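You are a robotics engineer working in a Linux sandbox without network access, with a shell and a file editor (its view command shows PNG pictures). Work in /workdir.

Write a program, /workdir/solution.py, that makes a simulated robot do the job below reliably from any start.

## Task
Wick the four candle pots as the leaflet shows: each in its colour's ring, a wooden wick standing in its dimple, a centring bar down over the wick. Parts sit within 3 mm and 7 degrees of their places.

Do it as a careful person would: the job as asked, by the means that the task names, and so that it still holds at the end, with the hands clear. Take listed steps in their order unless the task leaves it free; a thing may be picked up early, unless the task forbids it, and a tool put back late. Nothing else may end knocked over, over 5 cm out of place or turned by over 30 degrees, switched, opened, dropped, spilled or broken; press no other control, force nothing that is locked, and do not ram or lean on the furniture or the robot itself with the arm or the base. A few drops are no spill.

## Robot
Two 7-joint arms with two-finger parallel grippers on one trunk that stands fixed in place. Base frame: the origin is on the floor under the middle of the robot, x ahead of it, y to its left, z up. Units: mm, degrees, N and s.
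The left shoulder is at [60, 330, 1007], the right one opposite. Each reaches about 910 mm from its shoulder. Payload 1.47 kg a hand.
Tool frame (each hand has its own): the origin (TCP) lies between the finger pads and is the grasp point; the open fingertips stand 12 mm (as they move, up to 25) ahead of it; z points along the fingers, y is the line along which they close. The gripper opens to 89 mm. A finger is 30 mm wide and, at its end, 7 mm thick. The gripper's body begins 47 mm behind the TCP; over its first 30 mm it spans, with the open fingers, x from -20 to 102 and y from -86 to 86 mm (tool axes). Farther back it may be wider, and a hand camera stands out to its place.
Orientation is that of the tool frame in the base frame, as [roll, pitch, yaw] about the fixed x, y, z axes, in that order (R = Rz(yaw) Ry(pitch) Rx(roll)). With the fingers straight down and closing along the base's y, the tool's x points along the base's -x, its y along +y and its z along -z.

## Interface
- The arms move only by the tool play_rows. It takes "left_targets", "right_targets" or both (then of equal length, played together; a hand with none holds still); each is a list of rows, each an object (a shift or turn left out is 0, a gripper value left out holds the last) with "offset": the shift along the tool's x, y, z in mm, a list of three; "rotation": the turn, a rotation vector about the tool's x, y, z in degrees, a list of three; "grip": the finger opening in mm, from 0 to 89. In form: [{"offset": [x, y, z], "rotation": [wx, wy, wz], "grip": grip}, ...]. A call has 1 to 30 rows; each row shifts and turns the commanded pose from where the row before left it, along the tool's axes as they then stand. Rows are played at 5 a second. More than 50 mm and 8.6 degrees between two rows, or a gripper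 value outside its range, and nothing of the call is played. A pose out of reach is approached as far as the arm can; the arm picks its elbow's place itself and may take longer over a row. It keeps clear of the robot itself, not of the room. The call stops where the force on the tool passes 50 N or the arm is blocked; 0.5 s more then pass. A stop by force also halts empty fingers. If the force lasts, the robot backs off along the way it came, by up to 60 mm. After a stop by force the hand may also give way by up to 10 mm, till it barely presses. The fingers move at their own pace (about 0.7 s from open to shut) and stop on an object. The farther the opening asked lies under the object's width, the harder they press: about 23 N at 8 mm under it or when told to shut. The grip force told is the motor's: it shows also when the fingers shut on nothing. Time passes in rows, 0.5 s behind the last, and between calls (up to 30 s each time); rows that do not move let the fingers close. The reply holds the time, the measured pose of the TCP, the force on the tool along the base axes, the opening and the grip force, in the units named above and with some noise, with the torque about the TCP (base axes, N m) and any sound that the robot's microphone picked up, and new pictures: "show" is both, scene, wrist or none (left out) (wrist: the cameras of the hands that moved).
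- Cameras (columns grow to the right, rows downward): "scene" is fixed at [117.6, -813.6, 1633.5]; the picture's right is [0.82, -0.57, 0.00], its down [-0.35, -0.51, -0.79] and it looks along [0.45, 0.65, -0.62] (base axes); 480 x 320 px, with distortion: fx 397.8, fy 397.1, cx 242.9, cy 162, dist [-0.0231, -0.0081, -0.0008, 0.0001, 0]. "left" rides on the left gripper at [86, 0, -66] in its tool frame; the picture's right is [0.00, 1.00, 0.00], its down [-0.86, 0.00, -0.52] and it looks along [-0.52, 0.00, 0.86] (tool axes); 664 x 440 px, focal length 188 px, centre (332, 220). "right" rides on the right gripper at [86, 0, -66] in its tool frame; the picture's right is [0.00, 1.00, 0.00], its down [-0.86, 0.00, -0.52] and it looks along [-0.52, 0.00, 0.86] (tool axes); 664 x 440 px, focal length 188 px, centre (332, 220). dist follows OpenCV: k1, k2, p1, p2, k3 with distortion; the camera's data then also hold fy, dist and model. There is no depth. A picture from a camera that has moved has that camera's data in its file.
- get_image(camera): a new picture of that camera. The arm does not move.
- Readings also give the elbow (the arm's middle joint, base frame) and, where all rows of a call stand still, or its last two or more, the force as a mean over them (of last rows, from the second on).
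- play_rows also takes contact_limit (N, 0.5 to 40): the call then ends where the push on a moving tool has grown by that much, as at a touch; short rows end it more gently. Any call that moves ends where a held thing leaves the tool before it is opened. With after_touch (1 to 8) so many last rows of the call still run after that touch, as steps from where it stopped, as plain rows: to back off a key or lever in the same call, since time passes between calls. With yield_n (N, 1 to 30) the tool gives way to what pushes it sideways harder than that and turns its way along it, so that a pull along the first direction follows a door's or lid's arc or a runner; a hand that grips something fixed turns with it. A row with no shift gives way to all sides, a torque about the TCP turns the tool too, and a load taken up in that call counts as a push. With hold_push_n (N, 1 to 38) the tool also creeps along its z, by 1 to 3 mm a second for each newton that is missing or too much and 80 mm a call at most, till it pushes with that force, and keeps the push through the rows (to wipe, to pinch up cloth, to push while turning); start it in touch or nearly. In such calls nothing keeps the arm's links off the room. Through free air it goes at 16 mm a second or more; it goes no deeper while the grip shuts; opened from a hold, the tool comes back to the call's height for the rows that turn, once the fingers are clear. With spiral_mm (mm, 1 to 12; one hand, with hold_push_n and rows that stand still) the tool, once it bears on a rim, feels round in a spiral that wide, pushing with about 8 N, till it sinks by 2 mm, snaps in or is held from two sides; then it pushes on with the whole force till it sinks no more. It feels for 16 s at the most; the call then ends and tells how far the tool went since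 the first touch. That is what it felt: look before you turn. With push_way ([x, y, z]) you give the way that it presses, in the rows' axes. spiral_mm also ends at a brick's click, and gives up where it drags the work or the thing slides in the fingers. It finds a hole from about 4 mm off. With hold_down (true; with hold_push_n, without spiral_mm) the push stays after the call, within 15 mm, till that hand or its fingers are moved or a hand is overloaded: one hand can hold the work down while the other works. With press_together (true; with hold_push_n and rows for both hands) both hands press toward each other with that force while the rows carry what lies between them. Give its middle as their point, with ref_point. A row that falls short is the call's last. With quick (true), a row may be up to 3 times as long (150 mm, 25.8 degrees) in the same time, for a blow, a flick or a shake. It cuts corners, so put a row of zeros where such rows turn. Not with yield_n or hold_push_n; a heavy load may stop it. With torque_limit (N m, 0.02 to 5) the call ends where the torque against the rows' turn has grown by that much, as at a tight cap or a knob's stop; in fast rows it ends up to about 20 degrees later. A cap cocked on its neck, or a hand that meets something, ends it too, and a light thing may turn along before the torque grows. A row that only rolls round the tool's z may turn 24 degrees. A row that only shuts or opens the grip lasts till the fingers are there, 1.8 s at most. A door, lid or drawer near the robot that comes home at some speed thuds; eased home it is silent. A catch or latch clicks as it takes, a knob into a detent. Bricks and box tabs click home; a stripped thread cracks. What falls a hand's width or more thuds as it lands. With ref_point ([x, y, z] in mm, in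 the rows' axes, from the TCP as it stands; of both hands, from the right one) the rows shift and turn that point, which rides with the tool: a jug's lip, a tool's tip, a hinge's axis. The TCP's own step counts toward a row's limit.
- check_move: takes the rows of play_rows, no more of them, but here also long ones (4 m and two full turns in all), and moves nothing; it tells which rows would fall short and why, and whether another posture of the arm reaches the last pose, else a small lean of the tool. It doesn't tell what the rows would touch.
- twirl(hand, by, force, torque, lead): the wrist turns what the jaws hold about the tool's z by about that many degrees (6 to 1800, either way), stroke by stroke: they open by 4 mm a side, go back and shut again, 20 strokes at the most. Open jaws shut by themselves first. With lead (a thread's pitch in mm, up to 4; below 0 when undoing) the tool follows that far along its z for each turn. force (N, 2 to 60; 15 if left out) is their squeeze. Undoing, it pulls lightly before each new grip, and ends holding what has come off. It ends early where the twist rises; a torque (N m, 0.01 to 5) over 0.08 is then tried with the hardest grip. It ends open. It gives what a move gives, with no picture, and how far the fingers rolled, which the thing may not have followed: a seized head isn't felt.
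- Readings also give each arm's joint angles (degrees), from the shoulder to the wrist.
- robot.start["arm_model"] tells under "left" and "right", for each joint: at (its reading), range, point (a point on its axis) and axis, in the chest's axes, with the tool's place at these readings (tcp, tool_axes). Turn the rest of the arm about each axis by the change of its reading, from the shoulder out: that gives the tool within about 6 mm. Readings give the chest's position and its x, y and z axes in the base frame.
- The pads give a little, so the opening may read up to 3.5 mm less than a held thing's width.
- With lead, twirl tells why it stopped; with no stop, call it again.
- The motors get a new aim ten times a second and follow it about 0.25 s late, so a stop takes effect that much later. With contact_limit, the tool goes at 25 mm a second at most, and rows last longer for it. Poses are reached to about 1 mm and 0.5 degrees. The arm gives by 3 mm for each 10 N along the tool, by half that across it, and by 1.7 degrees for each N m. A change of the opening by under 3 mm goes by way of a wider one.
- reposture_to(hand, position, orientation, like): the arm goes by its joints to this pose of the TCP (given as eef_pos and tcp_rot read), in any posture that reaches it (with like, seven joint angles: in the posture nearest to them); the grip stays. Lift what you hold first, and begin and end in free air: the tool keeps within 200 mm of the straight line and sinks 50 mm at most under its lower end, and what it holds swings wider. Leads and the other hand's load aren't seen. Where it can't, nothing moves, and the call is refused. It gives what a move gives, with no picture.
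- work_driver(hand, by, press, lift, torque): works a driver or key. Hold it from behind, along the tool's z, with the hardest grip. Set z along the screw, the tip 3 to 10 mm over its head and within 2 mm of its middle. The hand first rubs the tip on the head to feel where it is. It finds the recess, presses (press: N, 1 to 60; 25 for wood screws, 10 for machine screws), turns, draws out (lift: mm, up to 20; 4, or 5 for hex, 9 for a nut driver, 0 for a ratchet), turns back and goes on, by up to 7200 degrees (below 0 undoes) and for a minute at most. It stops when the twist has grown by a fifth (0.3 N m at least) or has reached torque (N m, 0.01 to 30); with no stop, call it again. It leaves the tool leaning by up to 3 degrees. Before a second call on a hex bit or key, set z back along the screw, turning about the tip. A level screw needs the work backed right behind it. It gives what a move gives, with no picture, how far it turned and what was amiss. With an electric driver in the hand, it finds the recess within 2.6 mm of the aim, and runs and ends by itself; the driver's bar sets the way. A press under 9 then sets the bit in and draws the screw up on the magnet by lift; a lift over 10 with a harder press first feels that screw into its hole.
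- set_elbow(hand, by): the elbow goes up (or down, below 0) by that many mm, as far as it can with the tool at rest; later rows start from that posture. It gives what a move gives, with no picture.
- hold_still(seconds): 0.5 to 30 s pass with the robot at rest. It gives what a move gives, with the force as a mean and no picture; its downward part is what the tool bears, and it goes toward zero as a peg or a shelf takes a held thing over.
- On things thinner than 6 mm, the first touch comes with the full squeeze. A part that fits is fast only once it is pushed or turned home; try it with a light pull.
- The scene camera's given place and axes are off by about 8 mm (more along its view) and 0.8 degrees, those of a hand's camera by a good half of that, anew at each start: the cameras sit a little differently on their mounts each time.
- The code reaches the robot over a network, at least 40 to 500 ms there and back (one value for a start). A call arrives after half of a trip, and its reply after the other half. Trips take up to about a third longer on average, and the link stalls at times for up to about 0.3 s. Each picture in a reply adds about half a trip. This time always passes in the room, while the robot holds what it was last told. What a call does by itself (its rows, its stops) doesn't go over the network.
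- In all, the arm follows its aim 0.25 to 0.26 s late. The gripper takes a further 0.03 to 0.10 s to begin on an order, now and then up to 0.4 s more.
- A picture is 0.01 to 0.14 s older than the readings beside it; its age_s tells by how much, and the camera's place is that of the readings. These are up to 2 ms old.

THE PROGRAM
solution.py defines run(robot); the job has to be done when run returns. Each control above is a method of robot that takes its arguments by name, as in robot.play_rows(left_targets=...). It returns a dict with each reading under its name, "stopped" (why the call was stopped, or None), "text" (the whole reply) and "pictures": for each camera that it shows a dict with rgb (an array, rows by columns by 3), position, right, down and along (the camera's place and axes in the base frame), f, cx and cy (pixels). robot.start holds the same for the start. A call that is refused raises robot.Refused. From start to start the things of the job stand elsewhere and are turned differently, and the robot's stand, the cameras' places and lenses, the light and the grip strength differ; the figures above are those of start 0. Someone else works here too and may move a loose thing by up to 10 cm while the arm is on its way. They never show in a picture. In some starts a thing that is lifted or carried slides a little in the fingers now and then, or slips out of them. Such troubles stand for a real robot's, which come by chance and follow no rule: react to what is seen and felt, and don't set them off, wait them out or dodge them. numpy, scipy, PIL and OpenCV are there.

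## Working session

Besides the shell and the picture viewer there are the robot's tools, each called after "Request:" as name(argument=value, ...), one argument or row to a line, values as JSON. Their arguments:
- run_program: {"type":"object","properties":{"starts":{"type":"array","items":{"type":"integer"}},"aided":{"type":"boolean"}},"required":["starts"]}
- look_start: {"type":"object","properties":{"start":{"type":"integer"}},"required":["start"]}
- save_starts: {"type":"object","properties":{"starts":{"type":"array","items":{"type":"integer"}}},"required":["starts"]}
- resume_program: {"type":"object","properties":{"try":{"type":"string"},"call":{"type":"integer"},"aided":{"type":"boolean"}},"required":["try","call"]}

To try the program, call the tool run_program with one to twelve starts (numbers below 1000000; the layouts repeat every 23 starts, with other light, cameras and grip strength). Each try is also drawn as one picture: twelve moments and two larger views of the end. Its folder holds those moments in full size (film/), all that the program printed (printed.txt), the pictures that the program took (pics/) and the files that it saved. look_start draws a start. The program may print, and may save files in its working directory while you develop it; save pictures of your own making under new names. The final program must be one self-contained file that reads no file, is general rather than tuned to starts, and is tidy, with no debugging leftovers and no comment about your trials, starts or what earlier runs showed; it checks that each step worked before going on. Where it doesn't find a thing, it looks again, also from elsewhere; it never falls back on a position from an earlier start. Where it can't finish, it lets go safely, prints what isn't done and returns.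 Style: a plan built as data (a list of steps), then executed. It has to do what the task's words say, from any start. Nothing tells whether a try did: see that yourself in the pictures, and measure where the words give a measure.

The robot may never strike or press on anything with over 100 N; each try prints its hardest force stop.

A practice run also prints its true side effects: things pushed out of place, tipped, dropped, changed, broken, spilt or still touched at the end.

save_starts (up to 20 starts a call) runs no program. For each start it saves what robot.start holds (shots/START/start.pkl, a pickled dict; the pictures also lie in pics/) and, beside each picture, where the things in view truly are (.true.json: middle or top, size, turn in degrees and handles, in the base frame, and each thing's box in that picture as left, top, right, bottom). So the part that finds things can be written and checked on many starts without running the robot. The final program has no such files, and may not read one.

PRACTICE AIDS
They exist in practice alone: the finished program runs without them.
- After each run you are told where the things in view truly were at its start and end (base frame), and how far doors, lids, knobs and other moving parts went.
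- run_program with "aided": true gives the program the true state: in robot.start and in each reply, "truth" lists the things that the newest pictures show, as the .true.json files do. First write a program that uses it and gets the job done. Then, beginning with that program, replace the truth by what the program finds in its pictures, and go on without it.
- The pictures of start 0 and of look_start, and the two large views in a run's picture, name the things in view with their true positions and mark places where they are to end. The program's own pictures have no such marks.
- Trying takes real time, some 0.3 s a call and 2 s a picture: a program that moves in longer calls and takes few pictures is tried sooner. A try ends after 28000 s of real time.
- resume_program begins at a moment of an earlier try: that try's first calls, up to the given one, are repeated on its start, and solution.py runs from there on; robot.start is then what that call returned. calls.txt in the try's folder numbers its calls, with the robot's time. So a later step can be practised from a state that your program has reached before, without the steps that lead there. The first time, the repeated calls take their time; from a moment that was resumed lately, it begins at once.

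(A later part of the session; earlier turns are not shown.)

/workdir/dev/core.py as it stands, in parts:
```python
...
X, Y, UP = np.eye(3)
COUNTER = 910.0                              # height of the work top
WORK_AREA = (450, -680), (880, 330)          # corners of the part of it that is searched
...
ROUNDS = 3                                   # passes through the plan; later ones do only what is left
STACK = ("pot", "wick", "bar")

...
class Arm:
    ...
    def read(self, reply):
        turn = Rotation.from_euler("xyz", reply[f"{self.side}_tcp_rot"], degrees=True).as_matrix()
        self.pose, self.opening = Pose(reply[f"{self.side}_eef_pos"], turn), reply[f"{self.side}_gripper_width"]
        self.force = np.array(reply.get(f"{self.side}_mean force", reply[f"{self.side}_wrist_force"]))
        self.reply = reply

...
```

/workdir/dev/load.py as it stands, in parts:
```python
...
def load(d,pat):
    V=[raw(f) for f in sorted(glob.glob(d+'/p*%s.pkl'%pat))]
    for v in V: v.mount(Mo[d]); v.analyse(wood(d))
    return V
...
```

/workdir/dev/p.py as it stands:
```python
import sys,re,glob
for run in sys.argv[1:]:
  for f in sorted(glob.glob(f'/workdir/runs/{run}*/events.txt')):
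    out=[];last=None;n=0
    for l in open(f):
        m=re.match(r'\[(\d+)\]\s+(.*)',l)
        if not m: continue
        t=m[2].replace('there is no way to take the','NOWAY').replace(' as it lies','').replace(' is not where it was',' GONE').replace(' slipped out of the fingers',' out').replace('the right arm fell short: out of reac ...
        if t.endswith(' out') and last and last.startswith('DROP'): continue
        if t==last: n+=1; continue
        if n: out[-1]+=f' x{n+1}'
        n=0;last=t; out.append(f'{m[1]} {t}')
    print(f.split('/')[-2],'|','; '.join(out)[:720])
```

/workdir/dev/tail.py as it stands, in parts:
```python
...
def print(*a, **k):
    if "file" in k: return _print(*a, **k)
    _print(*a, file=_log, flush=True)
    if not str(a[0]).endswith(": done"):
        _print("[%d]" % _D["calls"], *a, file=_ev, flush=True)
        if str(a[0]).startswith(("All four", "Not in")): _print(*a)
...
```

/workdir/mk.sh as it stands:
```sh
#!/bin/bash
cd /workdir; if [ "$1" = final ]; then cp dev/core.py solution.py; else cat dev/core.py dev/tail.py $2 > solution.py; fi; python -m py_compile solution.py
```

Request:
run_program(
  starts=[19,5,8],
  aided=true,
)

```text
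start 19: the program ran to its end; ended at 930 s after 527 calls; force stops 0; side effects: none; picture: runs/019_start19/film.png
truly, at the start (base frame, mm): pouring rack middle [695.0, -153.0, 920.0], turned -96.0 degrees; pink candle pot middle [719.0, -368.0, 935.0], turned -88.0 degrees; wooden wick middle [518.0, -130.0, 946.0], turned -69.0 degrees; centring bar middle [550.0, 41.0, 917.0], turned -19.0 degrees; yellow candle pot middle [596.0, -494.0, 935.0], turned -119.0 degrees; wooden wick middle [563.0, -64.0, 946.0], turned -114.0 degrees; centring bar middle [584.0, 179.0, 917.0], turned 10.0 degrees; green candle pot middle [709.0, -523.0, 935.0], turned -67.0 degrees; wooden wick middle [565.0, -146.0, 946.0], turned -104.0 degrees; centring bar middle [730.0, 52.0, 917.0], turned -10.0 degrees; blue candle pot middle [602.0, -402.0, 935.0], turned -109.0 degrees; wooden wick middle [562.0, -273.0, 946.0], turned -98.0 degrees; centring bar middle [643.0, 118.0, 917.0], turned -28.0 degrees
truly, at the end (base frame, mm): pouring rack middle [695.0, -153.0, 920.0], turned -96.0 degrees; pink candle pot middle [711.0, -34.0, 947.0], turned -89.0 degrees; wooden wick middle [688.0, -273.0, 963.0], turned -69.0 degrees; centring bar middle [689.0, -274.0, 974.0], turned 84.0 degrees; yellow candle pot middle [704.0, -114.0, 947.0], turned -110.0 degrees; wooden wick middle [711.0, -34.0, 963.0], turned -134.0 degrees; centring bar middle [697.0, -193.0, 974.0], turned 84.0 degrees; green candle pot middle [696.0, -193.0, 947.0], turned -58.0 degrees; wooden wick middle [704.0, -115.0, 963.0], turned -103.0 degrees; centring bar middle [711.0, -34.0, 974.0], turned 84.0 degrees; blue candle pot middle [688.0, -273.0, 947.0], turned -100.0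 degrees; wooden wick middle [696.0, -193.0, 963.0], turned -98.0 degrees; centring bar middle [705.0, -114.0, 974.0], turned 85.0 degrees
truly, parts that move: top wax counter drawer slides from 0 (shut) to 475 (open) mm: 0 at the start, 0 to 0 on the way, 0 at the end
All four pots are wicked.

start 5: the program ran to its end; ended at 998 s after 551 calls; force stops 0; side effects: none; picture: runs/019_start5/film.png
truly, at the start (base frame, mm): pouring rack middle [710.0, -152.0, 920.0], turned -78.0 degrees; pink candle pot middle [765.0, -381.0, 935.0], turned -96.0 degrees; wooden wick middle [530.0, -31.0, 946.0], turned -117.0 degrees; centring bar middle [554.0, 49.0, 917.0], turned -21.0 degrees; yellow candle pot middle [626.0, -476.0, 935.0], turned -81.0 degrees; wooden wick middle [596.0, -45.0, 946.0], turned -114.0 degrees; centring bar middle [542.0, 150.0, 917.0], turned -6.0 degrees; green candle pot middle [734.0, -486.0, 935.0], turned -60.0 degrees; wooden wick middle [525.0, -150.0, 946.0], turned -58.0 degrees; centring bar middle [678.0, 67.0, 917.0], turned -10.0 degrees; blue candle pot middle [538.0, -409.0, 935.0], turned -73.0 degrees; wooden wick middle [595.0, -131.0, 946.0], turned -72.0 degrees; centring bar middle [654.0, 141.0, 917.0], turned 16.0 degrees
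truly, at the end (base frame, mm): pouring rack middle [710.0, -152.0, 920.0], turned -78.0 degrees; pink candle pot middle [689.0, -34.0, 947.0], turned -96.0 degrees; wooden wick middle [739.0, -268.0, 963.0], turned -118.0 degrees; centring bar middle [740.0, -268.0, 974.0], turned 102.0 degrees; yellow candle pot middle [705.0, -112.0, 947.0], turned -61.0 degrees; wooden wick middle [689.0, -34.0, 963.0], turned -115.0 degrees; centring bar middle [723.0, -190.0, 974.0], turned -78.0 degrees; green candle pot middle [723.0, -190.0, 947.0], turned -30.0 degrees; wooden wick middle [723.0, -190.0, 963.0], turned -58.0 degrees; centring bar middle [689.0, -35.0, 974.0], turned 102.0 degrees; blue candle pot middle [740.0, -268.0, 947.0], turned -43.0 degrees; wooden wick middle [705.0, -112.0, 963.0], turned -72.0 degrees; centring bar middle [705.0, -112.0, 974.0], turned 103.0 degrees
truly, parts that move: top wax counter drawer slides from 0 (shut) to 475 (open) mm: 0 at the start, 0 to 0 on the way, 0 at the end
All four pots are wicked.

start 8: the program ran to its end; ended at 827 s after 579 calls; force stops 0; side effects: none; picture: runs/019_start8/film.png
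truly, at the start (base frame, mm): pouring rack middle [649.0, -132.0, 920.0], turned -90.0 degrees; pink candle pot middle [755.0, -307.0, 935.0], turned -71.0 degrees; wooden wick middle [545.0, -19.0, 946.0], turned -88.0 degrees; centring bar middle [545.0, 25.0, 917.0], turned -1.0 degrees; yellow candle pot middle [580.0, -503.0, 935.0], turned -98.0 degrees; wooden wick middle [534.0, -80.0, 946.0], turned -125.0 degrees; centring bar middle [667.0, 182.0, 917.0], turned 0.0 degrees; green candle pot middle [688.0, -521.0, 935.0], turned -66.0 degrees; wooden wick middle [536.0, -154.0, 946.0], turned -83.0 degrees; centring bar middle [668.0, 89.0, 917.0], turned 7.0 degrees; blue candle pot middle [682.0, -407.0, 935.0], turned -74.0 degrees; wooden wick middle [539.0, -218.0, 946.0], turned -69.0 degrees; centring bar middle [556.0, 158.0, 917.0], turned 9.0 degrees
truly, at the end (base frame, mm): pouring rack middle [649.0, -132.0, 920.0], turned -90.0 degrees; pink candle pot middle [654.0, -11.0, 947.0], turned -69.0 degrees; wooden wick middle [653.0, -12.0, 963.0], turned -88.0 degrees; centring bar middle [655.0, -252.0, 974.0], turned 90.0 degrees; yellow candle pot middle [654.0, -91.0, 947.0], turned -82.0 degrees; wooden wick middle [654.0, -92.0, 963.0], turned -126.0 degrees; centring bar middle [654.0, -172.0, 974.0], turned 91.0 degrees; green candle pot middle [655.0, -172.0, 947.0], turned -56.0 degrees; wooden wick middle [654.0, -172.0, 963.0], turned -83.0 degrees; centring bar middle [654.0, -11.0, 974.0], turned 90.0 degrees; blue candle pot middle [655.0, -252.0, 947.0], turned -43.0 degrees; wooden wick middle [654.0, -252.0, 963.0], turned -70.0 degrees; centring bar middle [655.0, -91.0, 974.0], turned 91.0 degrees
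truly, parts that move: top wax counter drawer slides from 0 (shut) to 475 (open) mm: 0 at the start, 0 to 0 on the way, 0 at the end
All four pots are wicked.
```

```bash
cd /workdir && python dev/p.py 019
```

```text
019_start19 | 264 slid bar 2mm 6deg; 283 HARNESS from stance 0 to 89.99999999999999; 320 HARNESS from stance 1 to 180.0; 351 HARNESS over [([546.0, 19.0, 917.0], 180)]; 415 relay bar w74 t180>90; 453 relay bar w74 t90>0; 527 All four pots are wicked.
019_start5 | 278 HARNESS from stance 0 to 89.99999999999999; 293 slid bar 4mm 0deg; 315 HARNESS from stance 1 to 89.99999999999999; 353 HARNESS from stance 1 to 180.0; 384 HARNESS over [([548.0, 20.0, 917.0], 180)]; 440 relay bar w74 t180>90; 478 relay bar w74 t90>0; 551 All four pots are wicked.
019_start8 | 58 slid yellow pot 13mm 2deg; 60 yellow pot slid in fingers as it was lifted; 270 slid bar 2mm 7deg; 296 HARNESS from stance 0 to 89.99999999999999; 311 slid bar 2mm 7deg; 333 HARNESS from stance 1 to 85.70271788189505; 372 HARNESS from stance 1 to 86.63077337136876; 409 HARNESS from stance 1 to 85.68725581305587; 432 HARNESS over [([605.0, -429.0, 920.0], 90)]; 486 slid bar 5mm 1deg; 499 relay bar w74 t90>0; 539 slid bar 3mm 1deg; 579 All four pots are wicked.
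```

```bash
cd /workdir && cp dev/core.py dev/core_v7.py && ./mk.sh dbg dev/drop.py
```

```text
(no output)
```

Request:
run_program(
  starts=[2,7,11,15,20,22],
  aided=true,
)

```text
start 2: the program ran to its end; ended at 859 s after 499 calls; force stops 0; side effects: none; picture: runs/020_start2/film.png
truly, at the start (base frame, mm): pouring rack middle [672.0, -162.0, 920.0], turned -87.0 degrees; pink candle pot middle [718.0, -388.0, 935.0], turned -88.0 degrees; wooden wick middle [525.0, -89.0, 946.0], turned -75.0 degrees; centring bar middle [577.0, 54.0, 917.0], turned 34.0 degrees; yellow candle pot middle [575.0, -503.0, 935.0], turned -89.0 degrees; wooden wick middle [512.0, -152.0, 946.0], turned -87.0 degrees; centring bar middle [540.0, 173.0, 917.0], turned -12.0 degrees; green candle pot middle [684.0, -536.0, 935.0], turned -90.0 degrees; wooden wick middle [573.0, -105.0, 946.0], turned -110.0 degrees; centring bar middle [677.0, 73.0, 917.0], turned -17.0 degrees; blue candle pot middle [586.0, -405.0, 935.0], turned -99.0 degrees; wooden wick middle [530.0, -218.0, 946.0], turned -85.0 degrees; centring bar middle [667.0, 172.0, 917.0], turned -9.0 degrees
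truly, at the end (base frame, mm): pouring rack middle [672.0, -162.0, 920.0], turned -87.0 degrees; pink candle pot middle [671.0, -42.0, 947.0], turned -88.0 degrees; wooden wick middle [670.0, -43.0, 963.0], turned -63.0 degrees; centring bar middle [675.0, -122.0, 974.0], turned 93.0 degrees; yellow candle pot middle [674.0, -122.0, 947.0], turned -60.0 degrees; wooden wick middle [674.0, -122.0, 963.0], turned -88.0 degrees; centring bar middle [683.0, -282.0, 974.0], turned 93.0 degrees; green candle pot middle [678.0, -202.0, 947.0], turned -71.0 degrees; wooden wick middle [683.0, -282.0, 963.0], turned 159.0 degrees; centring bar middle [671.0, -42.0, 974.0], turned 93.0 degrees; blue candle pot middle [683.0, -282.0, 947.0], turned -89.0 degrees; wooden wick middle [678.0, -202.0, 963.0], turned -86.0 degrees; centring bar middle [678.0, -202.0, 974.0], turned 93.0 degrees
truly, parts that move: top wax counter drawer slides from 0 (shut) to 475 (open) mm: 0 at the start, 0 to 0 on the way, 0 at the end
All four pots are wicked.

start 7: the program ran to its end; ended at 793 s after 545 calls; force stops 0; side effects: none; picture: runs/020_start7/film.png
truly, at the start (base frame, mm): pouring rack middle [721.0, -154.0, 920.0], turned -63.0 degrees; pink candle pot middle [753.0, -404.0, 935.0], turned -81.0 degrees; wooden wick middle [565.0, -28.0, 946.0], turned -80.0 degrees; centring bar middle [555.0, 50.0, 917.0], turned 6.0 degrees; yellow candle pot middle [618.0, -499.0, 935.0], turned -79.0 degrees; wooden wick middle [569.0, -80.0, 946.0], turned -78.0 degrees; centring bar middle [635.0, 195.0, 917.0], turned 24.0 degrees; green candle pot middle [698.0, -521.0, 935.0], turned -82.0 degrees; wooden wick middle [525.0, -211.0, 946.0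], turned -100.0 degrees; centring bar middle [670.0, 58.0, 917.0], turned 10.0 degrees; blue candle pot middle [628.0, -407.0, 935.0], turned -81.0 degrees; wooden wick middle [542.0, -255.0, 946.0], turned -86.0 degrees; centring bar middle [578.0, 116.0, 917.0], turned 20.0 degrees
truly, at the end (base frame, mm): pouring rack middle [721.0, -154.0, 920.0], turned -63.0 degrees; pink candle pot middle [671.0, -46.0, 947.0], turned -80.0 degrees; wooden wick middle [744.0, -188.0, 963.0], turned -60.0 degrees; centring bar middle [706.0, -116.0, 974.0], turned -63.0 degrees; yellow candle pot middle [707.0, -116.0, 947.0], turned -128.0 degrees; wooden wick middle [780.0, -260.0, 963.0], turned 179.0 degrees; centring bar middle [780.0, -259.0, 974.0], turned -63.0 degrees; green candle pot middle [744.0, -188.0, 947.0], turned -102.0 degrees; wooden wick middle [670.0, -46.0, 963.0], turned -99.0 degrees; centring bar middle [671.0, -46.0, 974.0], turned -63.0 degrees; blue candle pot middle [780.0, -259.0, 947.0], turned -110.0 degrees; wooden wick middle [706.0, -116.0, 963.0], turned -87.0 degrees; centring bar middle [744.0, -188.0, 974.0], turned -63.0 degrees
truly, parts that move: top wax counter drawer slides from 0 (shut) to 475 (open) mm: 0 at the start, 0 to 0 on the way, 0 at the end; left wax counter cupboard door turns from 0 (shut) to 94 (open) degrees: 0 at the start, 0 to 0 on the way, 0 at the end
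All four pots are wicked.

start 11: the program ran to its end; ended at 808 s after 604 calls; force stops 0; side effects: none; picture: runs/020_start11/film.png
truly, at the start (base frame, mm): pouring rack middle [683.0, -143.0, 920.0], turned -84.0 degrees; pink candle pot middle [776.0, -403.0, 935.0], turned -93.0 degrees; wooden wick middle [523.0, -46.0, 946.0], turned -103.0 degrees; centring bar middle [554.0, 25.0, 917.0], turned -4.0 degrees; yellow candle pot middle [692.0, -382.0, 935.0], turned -82.0 degrees; wooden wick middle [522.0, -200.0, 946.0], turned -87.0 degrees; centring bar middle [545.0, 131.0, 917.0], turned 27.0 degrees; green candle pot middle [705.0, -537.0, 935.0], turned -102.0 degrees; wooden wick middle [589.0, -106.0, 946.0], turned -73.0 degrees; centring bar middle [715.0, 80.0, 917.0], turned -24.0 degrees; blue candle pot middle [573.0, -397.0, 935.0], turned -110.0 degrees; wooden wick middle [576.0, -239.0, 946.0], turned -124.0 degrees; centring bar middle [657.0, 168.0, 917.0], turned 1.0 degrees
truly, at the end (base frame, mm): pouring rack middle [683.0, -143.0, 920.0], turned -84.0 degrees; pink candle pot middle [675.0, -24.0, 947.0], turned -51.0 degrees; wooden wick middle [675.0, -25.0, 963.0], turned -97.0 degrees; centring bar middle [683.0, -103.0, 974.0], turned 96.0 degrees; yellow candle pot middle [683.0, -103.0, 947.0], turned -53.0 degrees; wooden wick middle [682.0, -103.0, 963.0], turned -87.0 degrees; centring bar middle [691.0, -184.0, 974.0], turned 96.0 degrees; green candle pot middle [691.0, -183.0, 947.0], turned -82.0 degrees; wooden wick middle [691.0, -184.0, 963.0], turned 10.0 degrees; centring bar middle [675.0, -24.0, 974.0], turned 96.0 degrees; blue candle pot middle [700.0, -263.0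, 947.0], turned -71.0 degrees; wooden wick middle [699.0, -262.0, 963.0], turned 139.0 degrees; centring bar middle [700.0, -262.0, 974.0], turned 96.0 degrees
truly, parts that move: top wax counter drawer slides from 0 (shut) to 475 (open) mm: 0 at the start, 0 to 0 on the way, 0 at the end
All four pots are wicked.

start 15: the program ran to its end; ended at 944 s after 636 calls; force stops 0; side effects: none; picture: runs/020_start15/film.png
truly, at the start (base frame, mm): pouring rack middle [717.0, -147.0, 920.0], turned -85.0 degrees; pink candle pot middle [704.0, -412.0, 935.0], turned -88.0 degrees; wooden wick middle [605.0, -30.0, 946.0], turned -58.0 degrees; centring bar middle [554.0, 31.0, 917.0], turned -3.0 degrees; yellow candle pot middle [608.0, -521.0, 935.0], turned -128.0 degrees; wooden wick middle [532.0, -99.0, 946.0], turned -76.0 degrees; centring bar middle [542.0, 103.0, 917.0], turned 26.0 degrees; green candle pot middle [716.0, -500.0, 935.0], turned -109.0 degrees; wooden wick middle [581.0, -78.0, 946.0], turned -116.0 degrees; centring bar middle [677.0, 81.0, 917.0], turned -19.0 degrees; blue candle pot middle [545.0, -291.0, 935.0], turned -73.0 degrees; wooden wick middle [564.0, -168.0, 946.0], turned -59.0 degrees; centring bar middle [638.0, 139.0, 917.0], turned 2.0 degrees
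truly, at the end (base frame, mm): pouring rack middle [717.0, -147.0, 920.0], turned -85.0 degrees; pink candle pot middle [710.0, -27.0, 947.0], turned -90.0 degrees; wooden wick middle [733.0, -268.0, 963.0], turned 52.0 degrees; centring bar middle [711.0, -27.0, 974.0], turned 95.0 degrees; yellow candle pot middle [717.0, -107.0, 947.0], turned -108.0 degrees; wooden wick middle [724.0, -187.0, 963.0], turned -76.0 degrees; centring bar middle [724.0, -187.0, 974.0], turned 95.0 degrees; green candle pot middle [725.0, -187.0, 947.0], turned -89.0 degrees; wooden wick middle [710.0, -28.0, 963.0], turned -148.0 degrees; centring bar middle [733.0, -267.0, 974.0], turned 95.0 degrees; blue candle pot middle [733.0, -267.0, 947.0], turned -53.0 degrees; wooden wick middle [717.0, -107.0, 963.0], turned -60.0 degrees; centring bar middle [717.0, -107.0, 974.0], turned 95.0 degrees
truly, parts that move: top wax counter drawer slides from 0 (shut) to 475 (open) mm: 0 at the start, 0 to 0 on the way, 0 at the end
All four pots are wicked.

start 20: the program ran to its end; ended at 1234 s after 668 calls; force stops 0; side effects: wood wick on the floor; picture: runs/020_start20/film.png
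truly, at the start (base frame, mm): pouring rack middle [701.0, -179.0, 920.0], turned -84.0 degrees; pink candle pot middle [722.0, -396.0, 935.0], turned -99.0 degrees; wooden wick middle [558.0, 8.0, 946.0], turned -113.0 degrees; centring bar middle [661.0, 25.0, 917.0], turned 0.0 degrees; yellow candle pot middle [528.0, -374.0, 935.0], turned -88.0 degrees; wooden wick middle [516.0, -106.0, 946.0], turned -81.0 degrees; centring bar middle [573.0, 183.0, 917.0], turned -2.0 degrees; green candle pot middle [576.0, -483.0, 935.0], turned -54.0 degrees; wooden wick middle [560.0, -56.0, 946.0], turned -101.0 degrees; centring bar middle [561.0, 88.0, 917.0], turned -11.0 degrees; blue candle pot middle [603.0, -399.0, 935.0], turned -90.0 degrees; wooden wick middle [583.0, -149.0, 946.0], turned -114.0 degrees; centring bar middle [666.0, 73.0, 917.0], turned -7.0 degrees
truly, at the end (base frame, mm): pouring rack middle [701.0, -179.0, 920.0], turned -84.0 degrees; pink candle pot middle [693.0, -60.0, 947.0], turned -99.0 degrees; wooden wick middle [702.0, -138.0, 963.0], turned -114.0 degrees; centring bar middle [694.0, -60.0, 974.0], turned 96.0 degrees; yellow candle pot middle [702.0, -139.0, 947.0], turned -68.0 degrees; wooden wick middle [204.0, -258.0, 8.0], turned 127.0 degrees; centring bar middle [573.0, 183.0, 917.0], turned -2.0 degrees; green candle pot middle [711.0, -219.0, 947.0], turned -34.0 degrees; wooden wick middle [710.0, -219.0, 963.0], turned -16.0 degrees; centring bar middle [711.0, -219.0, 974.0], turned -84.0 degrees; blue candle pot middle [719.0, -299.0, 947.0], turned -70.0 degrees; wooden wick middle [693.0, -60.0, 963.0], turned -126.0 degrees; centring bar middle [703.0, -138.0, 974.0], turned 97.0 degrees
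truly, parts that move: top wax counter drawer slides from 0 (shut) to 475 (open) mm: 0 at the start, 0 to 0 on the way, 0 at the end
Not in place: wick at the blue ring, bar at the blue ring

start 22: the program ran to its end; ended at 966 s after 626 calls; force stops 0; side effects: none; picture: runs/020_start22/film.png
truly, at the start (base frame, mm): pouring rack middle [713.0, -167.0, 920.0], turned -98.0 degrees; pink candle pot middle [753.0, -400.0, 935.0], turned -95.0 degrees; wooden wick middle [521.0, -59.0, 946.0], turned -77.0 degrees; centring bar middle [582.0, 20.0, 917.0], turned 9.0 degrees; yellow candle pot middle [615.0, -519.0, 935.0], turned -81.0 degrees; wooden wick middle [592.0, -36.0, 946.0], turned -118.0 degrees; centring bar middle [551.0, 161.0, 917.0], turned -9.0 degrees; green candle pot middle [707.0, -505.0, 935.0], turned -75.0 degrees; wooden wick middle [590.0, -151.0, 946.0], turned -84.0 degrees; centring bar middle [566.0, 97.0, 917.0], turned 6.0 degrees; blue candle pot middle [599.0, -284.0, 935.0], turned -92.0 degrees; wooden wick middle [549.0, -225.0, 946.0], turned -94.0 degrees; centring bar middle [684.0, 79.0, 917.0], turned -7.0 degrees
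truly, at the end (base frame, mm): pouring rack middle [713.0, -167.0, 920.0], turned -98.0 degrees; pink candle pot middle [735.0, -48.0, 947.0], turned -89.0 degrees; wooden wick middle [722.0, -129.0, 963.0], turned -76.0 degrees; centring bar middle [722.0, -129.0, 974.0], turned 82.0 degrees; yellow candle pot middle [723.0, -129.0, 947.0], turned -81.0 degrees; wooden wick middle [735.0, -49.0, 963.0], turned -119.0 degrees; centring bar middle [702.0, -286.0, 974.0], turned 82.0 degrees; green candle pot middle [713.0, -207.0, 947.0], turned -48.0 degrees; wooden wick middle [702.0, -286.0, 963.0], turned 139.0 degrees; centring bar middle [713.0, -206.0, 974.0], turned 82.0 degrees; blue candle pot middle [702.0, -287.0, 947.0], turned -82.0 degrees; wooden wick middle [714.0, -207.0, 963.0], turned 102.0 degrees; centring bar middle [735.0, -48.0, 974.0], turned 83.0 degrees
truly, parts that move: top wax counter drawer slides from 0 (shut) to 475 (open) mm: 0 at the start, 0 to 0 on the way, 0 at the end; left wax counter cupboard door turns from 0 (shut) to 94 (open) degrees: 0 at the start, 0 to 0 on the way, 0 at the end
All four pots are wicked.
```

```bash
cd /workdir && python dev/p.py 020
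```

```text
020_start11 | 30 DROP pink pot carry 0.83; 173 DROP wick rise 0.77; 227 DROP wick carry 0.67; 269 relay wick w8 t84>96; 283 slid wick 3mm 0deg; 307 relay wick w8 t96>0; 345 unwound [-101.8, 22.9, 131.1, 89.9, -21.8, 95.6, 26.3] [10.4; 372 relay wick w8 t96>0; 444 DROP bar rise 0.73; 604 All four pots are wicked.
020_start15 | 33 DROP pink pot carry 0.10; 161 slid wick 4mm 1deg; 192 DROP wick carry 0.30; 262 DROP wick rise 0.77; 302 relay wick w8 t85>96; 316 slid wick 1mm 6deg; 338 relay wick w8 t96>0; 401 bar GONE; 419 DROP bar carry 0.44; 520 relay bar w14 t89>90; 557 relay bar w74 t90>0; 636 All four pots are wicked.
020_start2 | 60 DROP yellow pot carry 0.21; 64 slid yellow pot 16mm 1deg; 64 yellow pot slid in fingers on its way; 135 blue pot GONE; 186 DROP wick carry 0.96; 212 DROP wick rise 0.18; 301 relay wick w8 t103>0; 499 All four pots are wicked.
020_start20 | 32 DROP pink pot rise 0.93; 167 DROP wick carry 0.07; 191 DROP wick rise 0.32; 234 wick GONE; 266 wick UNSEEN x2; 316 relay wick w8 t96>0; 392 wick UNSEEN x7; 508 seat wick blue: not done; 573 DROP bar rise 0.02; 611 seat bar blue: not done; 628 inspect: not done; 629 seat wick blue: not done; 630 seat bar blue: not done; 647 inspect: not done; 648 seat wick blue: not done; 649 seat bar blue: not done; 667 inspect: not done; 668 Not in place: wick at blue ring, bar at blue ring
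020_start22 | 33 DROP pink pot carry 0.43; 36 slid pink pot 14mm 1deg; 36 pink pot slid in fingers on its way; 112 green pot GONE; 222 DROP wick rise 0.67; 250 DROP wick rise 0.94; 295 relay wick w8 t96>96; 334 relay wick w8 t96>0 x2; 570 DROP bar carry 0.23; 626 All four pots are wicked.
020_start7 | 53 DROP yellow pot rise 0.88; 148 DROP wick rise 0.59; 176 DROP wick carry 0.10; 245 relay wick w8 t92>0; 278 relay wick w8 t96>0 x2; 427 DROP bar rise 0.45; 545 All four pots are wicked.
```

```bash
cd /workdir; grep -n "DROP\|found wick\|choose wick\|not where\|nowhere\|slipped\|heard" runs/020_start20/log.txt | sed -n '1,200p' | awk '/DROP wick/{p=1} p' | sed -e 's/ J \[.*//' -e 's/ F \[[^]]*\]//' -e 's/  */ /g' | cut -c1-210 | head -16; python - <<'EOF'
import pickle,glob
last=None
for f in sorted(glob.glob('/workdir/runs/020_start20/v0*.pkl')):
    n=int(f[-8:-4])
    if 160<n<245:
        w=[(tuple(int(x) for x in t['centre']),t.get('tilt')) for t in pickle.load(open(f,'rb'))['truth'] if t['name']=='wooden wick']
        if w!=last: print(n,w)
        last=w
EOF
```

```text
239:DROP wick carry 0.07
240: #168 r t304.3 [ 585.5 -56.6 1073.3] h10 l15 w0.0 st540 heldErr [-35.6 63. -84.9] tilt 0 ['heard: thud, thud, thud']
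241: the wick slipped out of the fingers
262: found wick [526. -48.7 922.1] tilt 96
274: choose wick [ 583.7 -148.1 910. ] tilt 0 h10 l15 w8 m7.5 -> [693.6 -59.5 927. ] pink
287:DROP wick rise 0.32
289: the wick slipped out of the fingers
310: found wick [ 583.1 -147.4 910. ] tilt 0
311: choose wick [ 583.1 -147.4 910. ] tilt 0 h10 l15 w8 m7.5 -> [693.6 -59.5 927. ] pink
350: choose wick [ 515.8 -105.8 910. ] tilt 0 h10 l15 w8 m7.5 -> [ 702.1 -138.4 927. ] yellow
355: the wick is not where it was
388: the wick is nowhere to be seen
410: the wick is nowhere to be seen
412: choose wick [558.3 8.4 910. ] tilt 0 h10 l15 w8 m7.5 -> [ 702.1 -138.4 927. ] yellow
450: choose wick [524.6 -50.9 922.1] tilt 96 h33 l45 w8 m3.6 -> [550. -80. 910.] None
491: found wick [549.2 -55.7 910. ] tilt 0
163 [((558, 8, 946), 0), ((516, -106, 946), 0), ((560, -56, 946), 0), ((583, -149, 946), 0)]
166 [((558, 8, 946), 0), ((516, -106, 946), 0), ((560, -55, 966), 0), ((583, -149, 946), 0)]
172 [((558, 8, 946), 0), ((204, -258, 8), 96), ((496, -70, 917), 98), ((583, -149, 946), 0)]
191 [((558, 8, 946), 0), ((204, -258, 8), 96), ((496, -70, 917), 98), ((584, -148, 965), 0)]
196 [((558, 8, 946), 0), ((204, -258, 8), 96), ((496, -70, 917), 98), ((583, -148, 946), 0)]
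212 [((558, 8, 946), 0), ((204, -258, 8), 96), ((496, -70, 917), 98), ((583, -149, 965), 1)]
215 [((558, 8, 946), 0), ((204, -258, 8), 96), ((496, -70, 917), 98), ((694, -62, 1033), 1)]
229 [((558, 8, 946), 0), ((204, -258, 8), 96), ((496, -70, 917), 98), ((693, -60, 963), 0)]
```

```bash
cd /workdir && python - <<'EOF'
s=open('dev/core.py').read()
a=s.index('COUNTER = 910.0'); b=s.index('STACK = (')
print(s[a:b])
import ast,re,collections
t=ast.parse(s)
names=[n.name for n in ast.walk(t) if isinstance(n,(ast.FunctionDef,ast.ClassDef))]+[x.id for n in t.body if isinstance(n,ast.Assign) for tg in n.targets for x in ast.walk(tg) if isinstance(x,ast.Name)]
print('used once:',[n for n in set(names) if len(re.findall(r'\b'+n+r'\b',s))<2])
print('reads/truth:',re.findall(r'.*(?:\bopen\(|truth|pickle|\btrial|\bstart \d).*',s))
EOF
diff dev/core_v6.py dev/core.py; ./mk.sh final; cmp solution.py dev/core.py && echo final built
```

```text
COUNTER = 910.0                              # height of the work top
WORK_AREA = (450, -680), (880, 330)          # corners of the part of it that is searched
SPARE_SPOTS = range(550, 660, 25), range(-480, 90, 25)    # x and y at which a part may be set aside
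TRAVEL_HEIGHT = 1045.0                       # the empty fingers clear all parts with the TCP this high
REACH = 642.0                                # longest usable way from shoulder to wrist
COLOURS = ("pink", "yellow", "green", "blue")
HUES = COLOURS + ("wick", "bar")
RING_PITCH = 80.0
LET_GO = 8                                   # the fingers open by this much to let go
CLEARANCE = 22                               # a carried part passes this far over others, in case it slides
OVERHANG = 3                                 # a bar that is turned over is let go this high, as the fingers touch first
ASKEW = 0.04                                 # a part counts as leaning only if that matches so much better
FEET_SHOW = 0.18                             # least edge score at which a bar's feet count as seen
ATTEMPTS = 16                                # searches and handlings allowed for one step
PATIENCE = 10                                # setbacks after which a part is given up
ROUNDS = 3                                   # passes through the plan; later ones do only what is left

used once: ['__matmul__']
reads/truth: []
28a29
> FEET_SHOW = 0.18                             # least edge score at which a bar's feet count as seen
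371a373,376
>     def sinks(self, pose):
>         """Whether the thing would reach into the counter in this pose."""
>         return (pose @ self.body)[:, 2].min() < COUNTER - 3
> 
418a424,432
> @lru_cache
> def feet_shape():
>     """The two feet under a bar, by their edges that run across it."""
>     lines = np.array([[(11, -9, 0), (11, 9, 0)], [(22, -9, 0), (24, 0, 0)], [(24, 0, 0), (22, 9, 0)]])
>     edges = [row for start, end in (*lines, *-lines) for row in line_edges(start, end, -UP, -UP, 1, 1, 3)]
>     soles = grid([-17, 17], [-5, 5], [0])
>     return Shape(edges, {"bar": soles}, [soles])
> 
> 
820c834
<             fits += [fit._replace(edge=fit.edge - ASKEW) for fit in askew]
---
>             fits += [fit._replace(edge=fit.edge - ASKEW) for fit in askew if not shape.sinks(fit.pose)]
845,846c859,860
<             shift = 35 * unit(100 * part.setbacks - 70) + 10 * UP
<             if not self.identify(part, self.overview(shift), WORK_AREA, rests):
---
>             views = self.overview(35 * unit(100 * part.setbacks - 70) + 10 * UP)
>             if not self.identify(part, views, WORK_AREA, rests):
850a865,873
>         self.tell_faces(part, views)
> 
>     def tell_faces(self, part, views):
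>         """Take a bar that seems upright to be upside down if its feet show."""
>         if part.kind.name == "bar" and part.pose.tilt < 20:
>             views = sorted(views, key=lambda view: level_distance(view.camera.place, part.middle))[:3]
>             upturned = part.shape.fit(part.pose @ Pose(UP * 16, UPSIDE_DOWN), views, (6, 6, 4), (0, 0, 4)).pose
>             if feet_shape().fit(upturned, views, (1.5, 1.5, 1.5)).edge > FEET_SHOW:
>                 part.pose = upturned
860c883
<         fits = [fit._replace(edge=fit.edge - ASKEW) for fit in fits]
---
>         fits = [fit._replace(edge=fit.edge - ASKEW) for fit in fits if not shape.sinks(fit.pose)]
1139,1140d1161
<         off = fit.pose @ (UP * part.kind.height) - seat @ (UP * part.kind.height)
<         askew = np.linalg.norm(rotvec(fit.pose.turn @ seat.turn.T))
1141a1163,1165
>         self.tell_faces(part, views)
>         off = part.top - seat @ (UP * part.kind.height)
>         askew = np.linalg.norm(rotvec(part.pose.turn @ seat.turn.T))
final built
```

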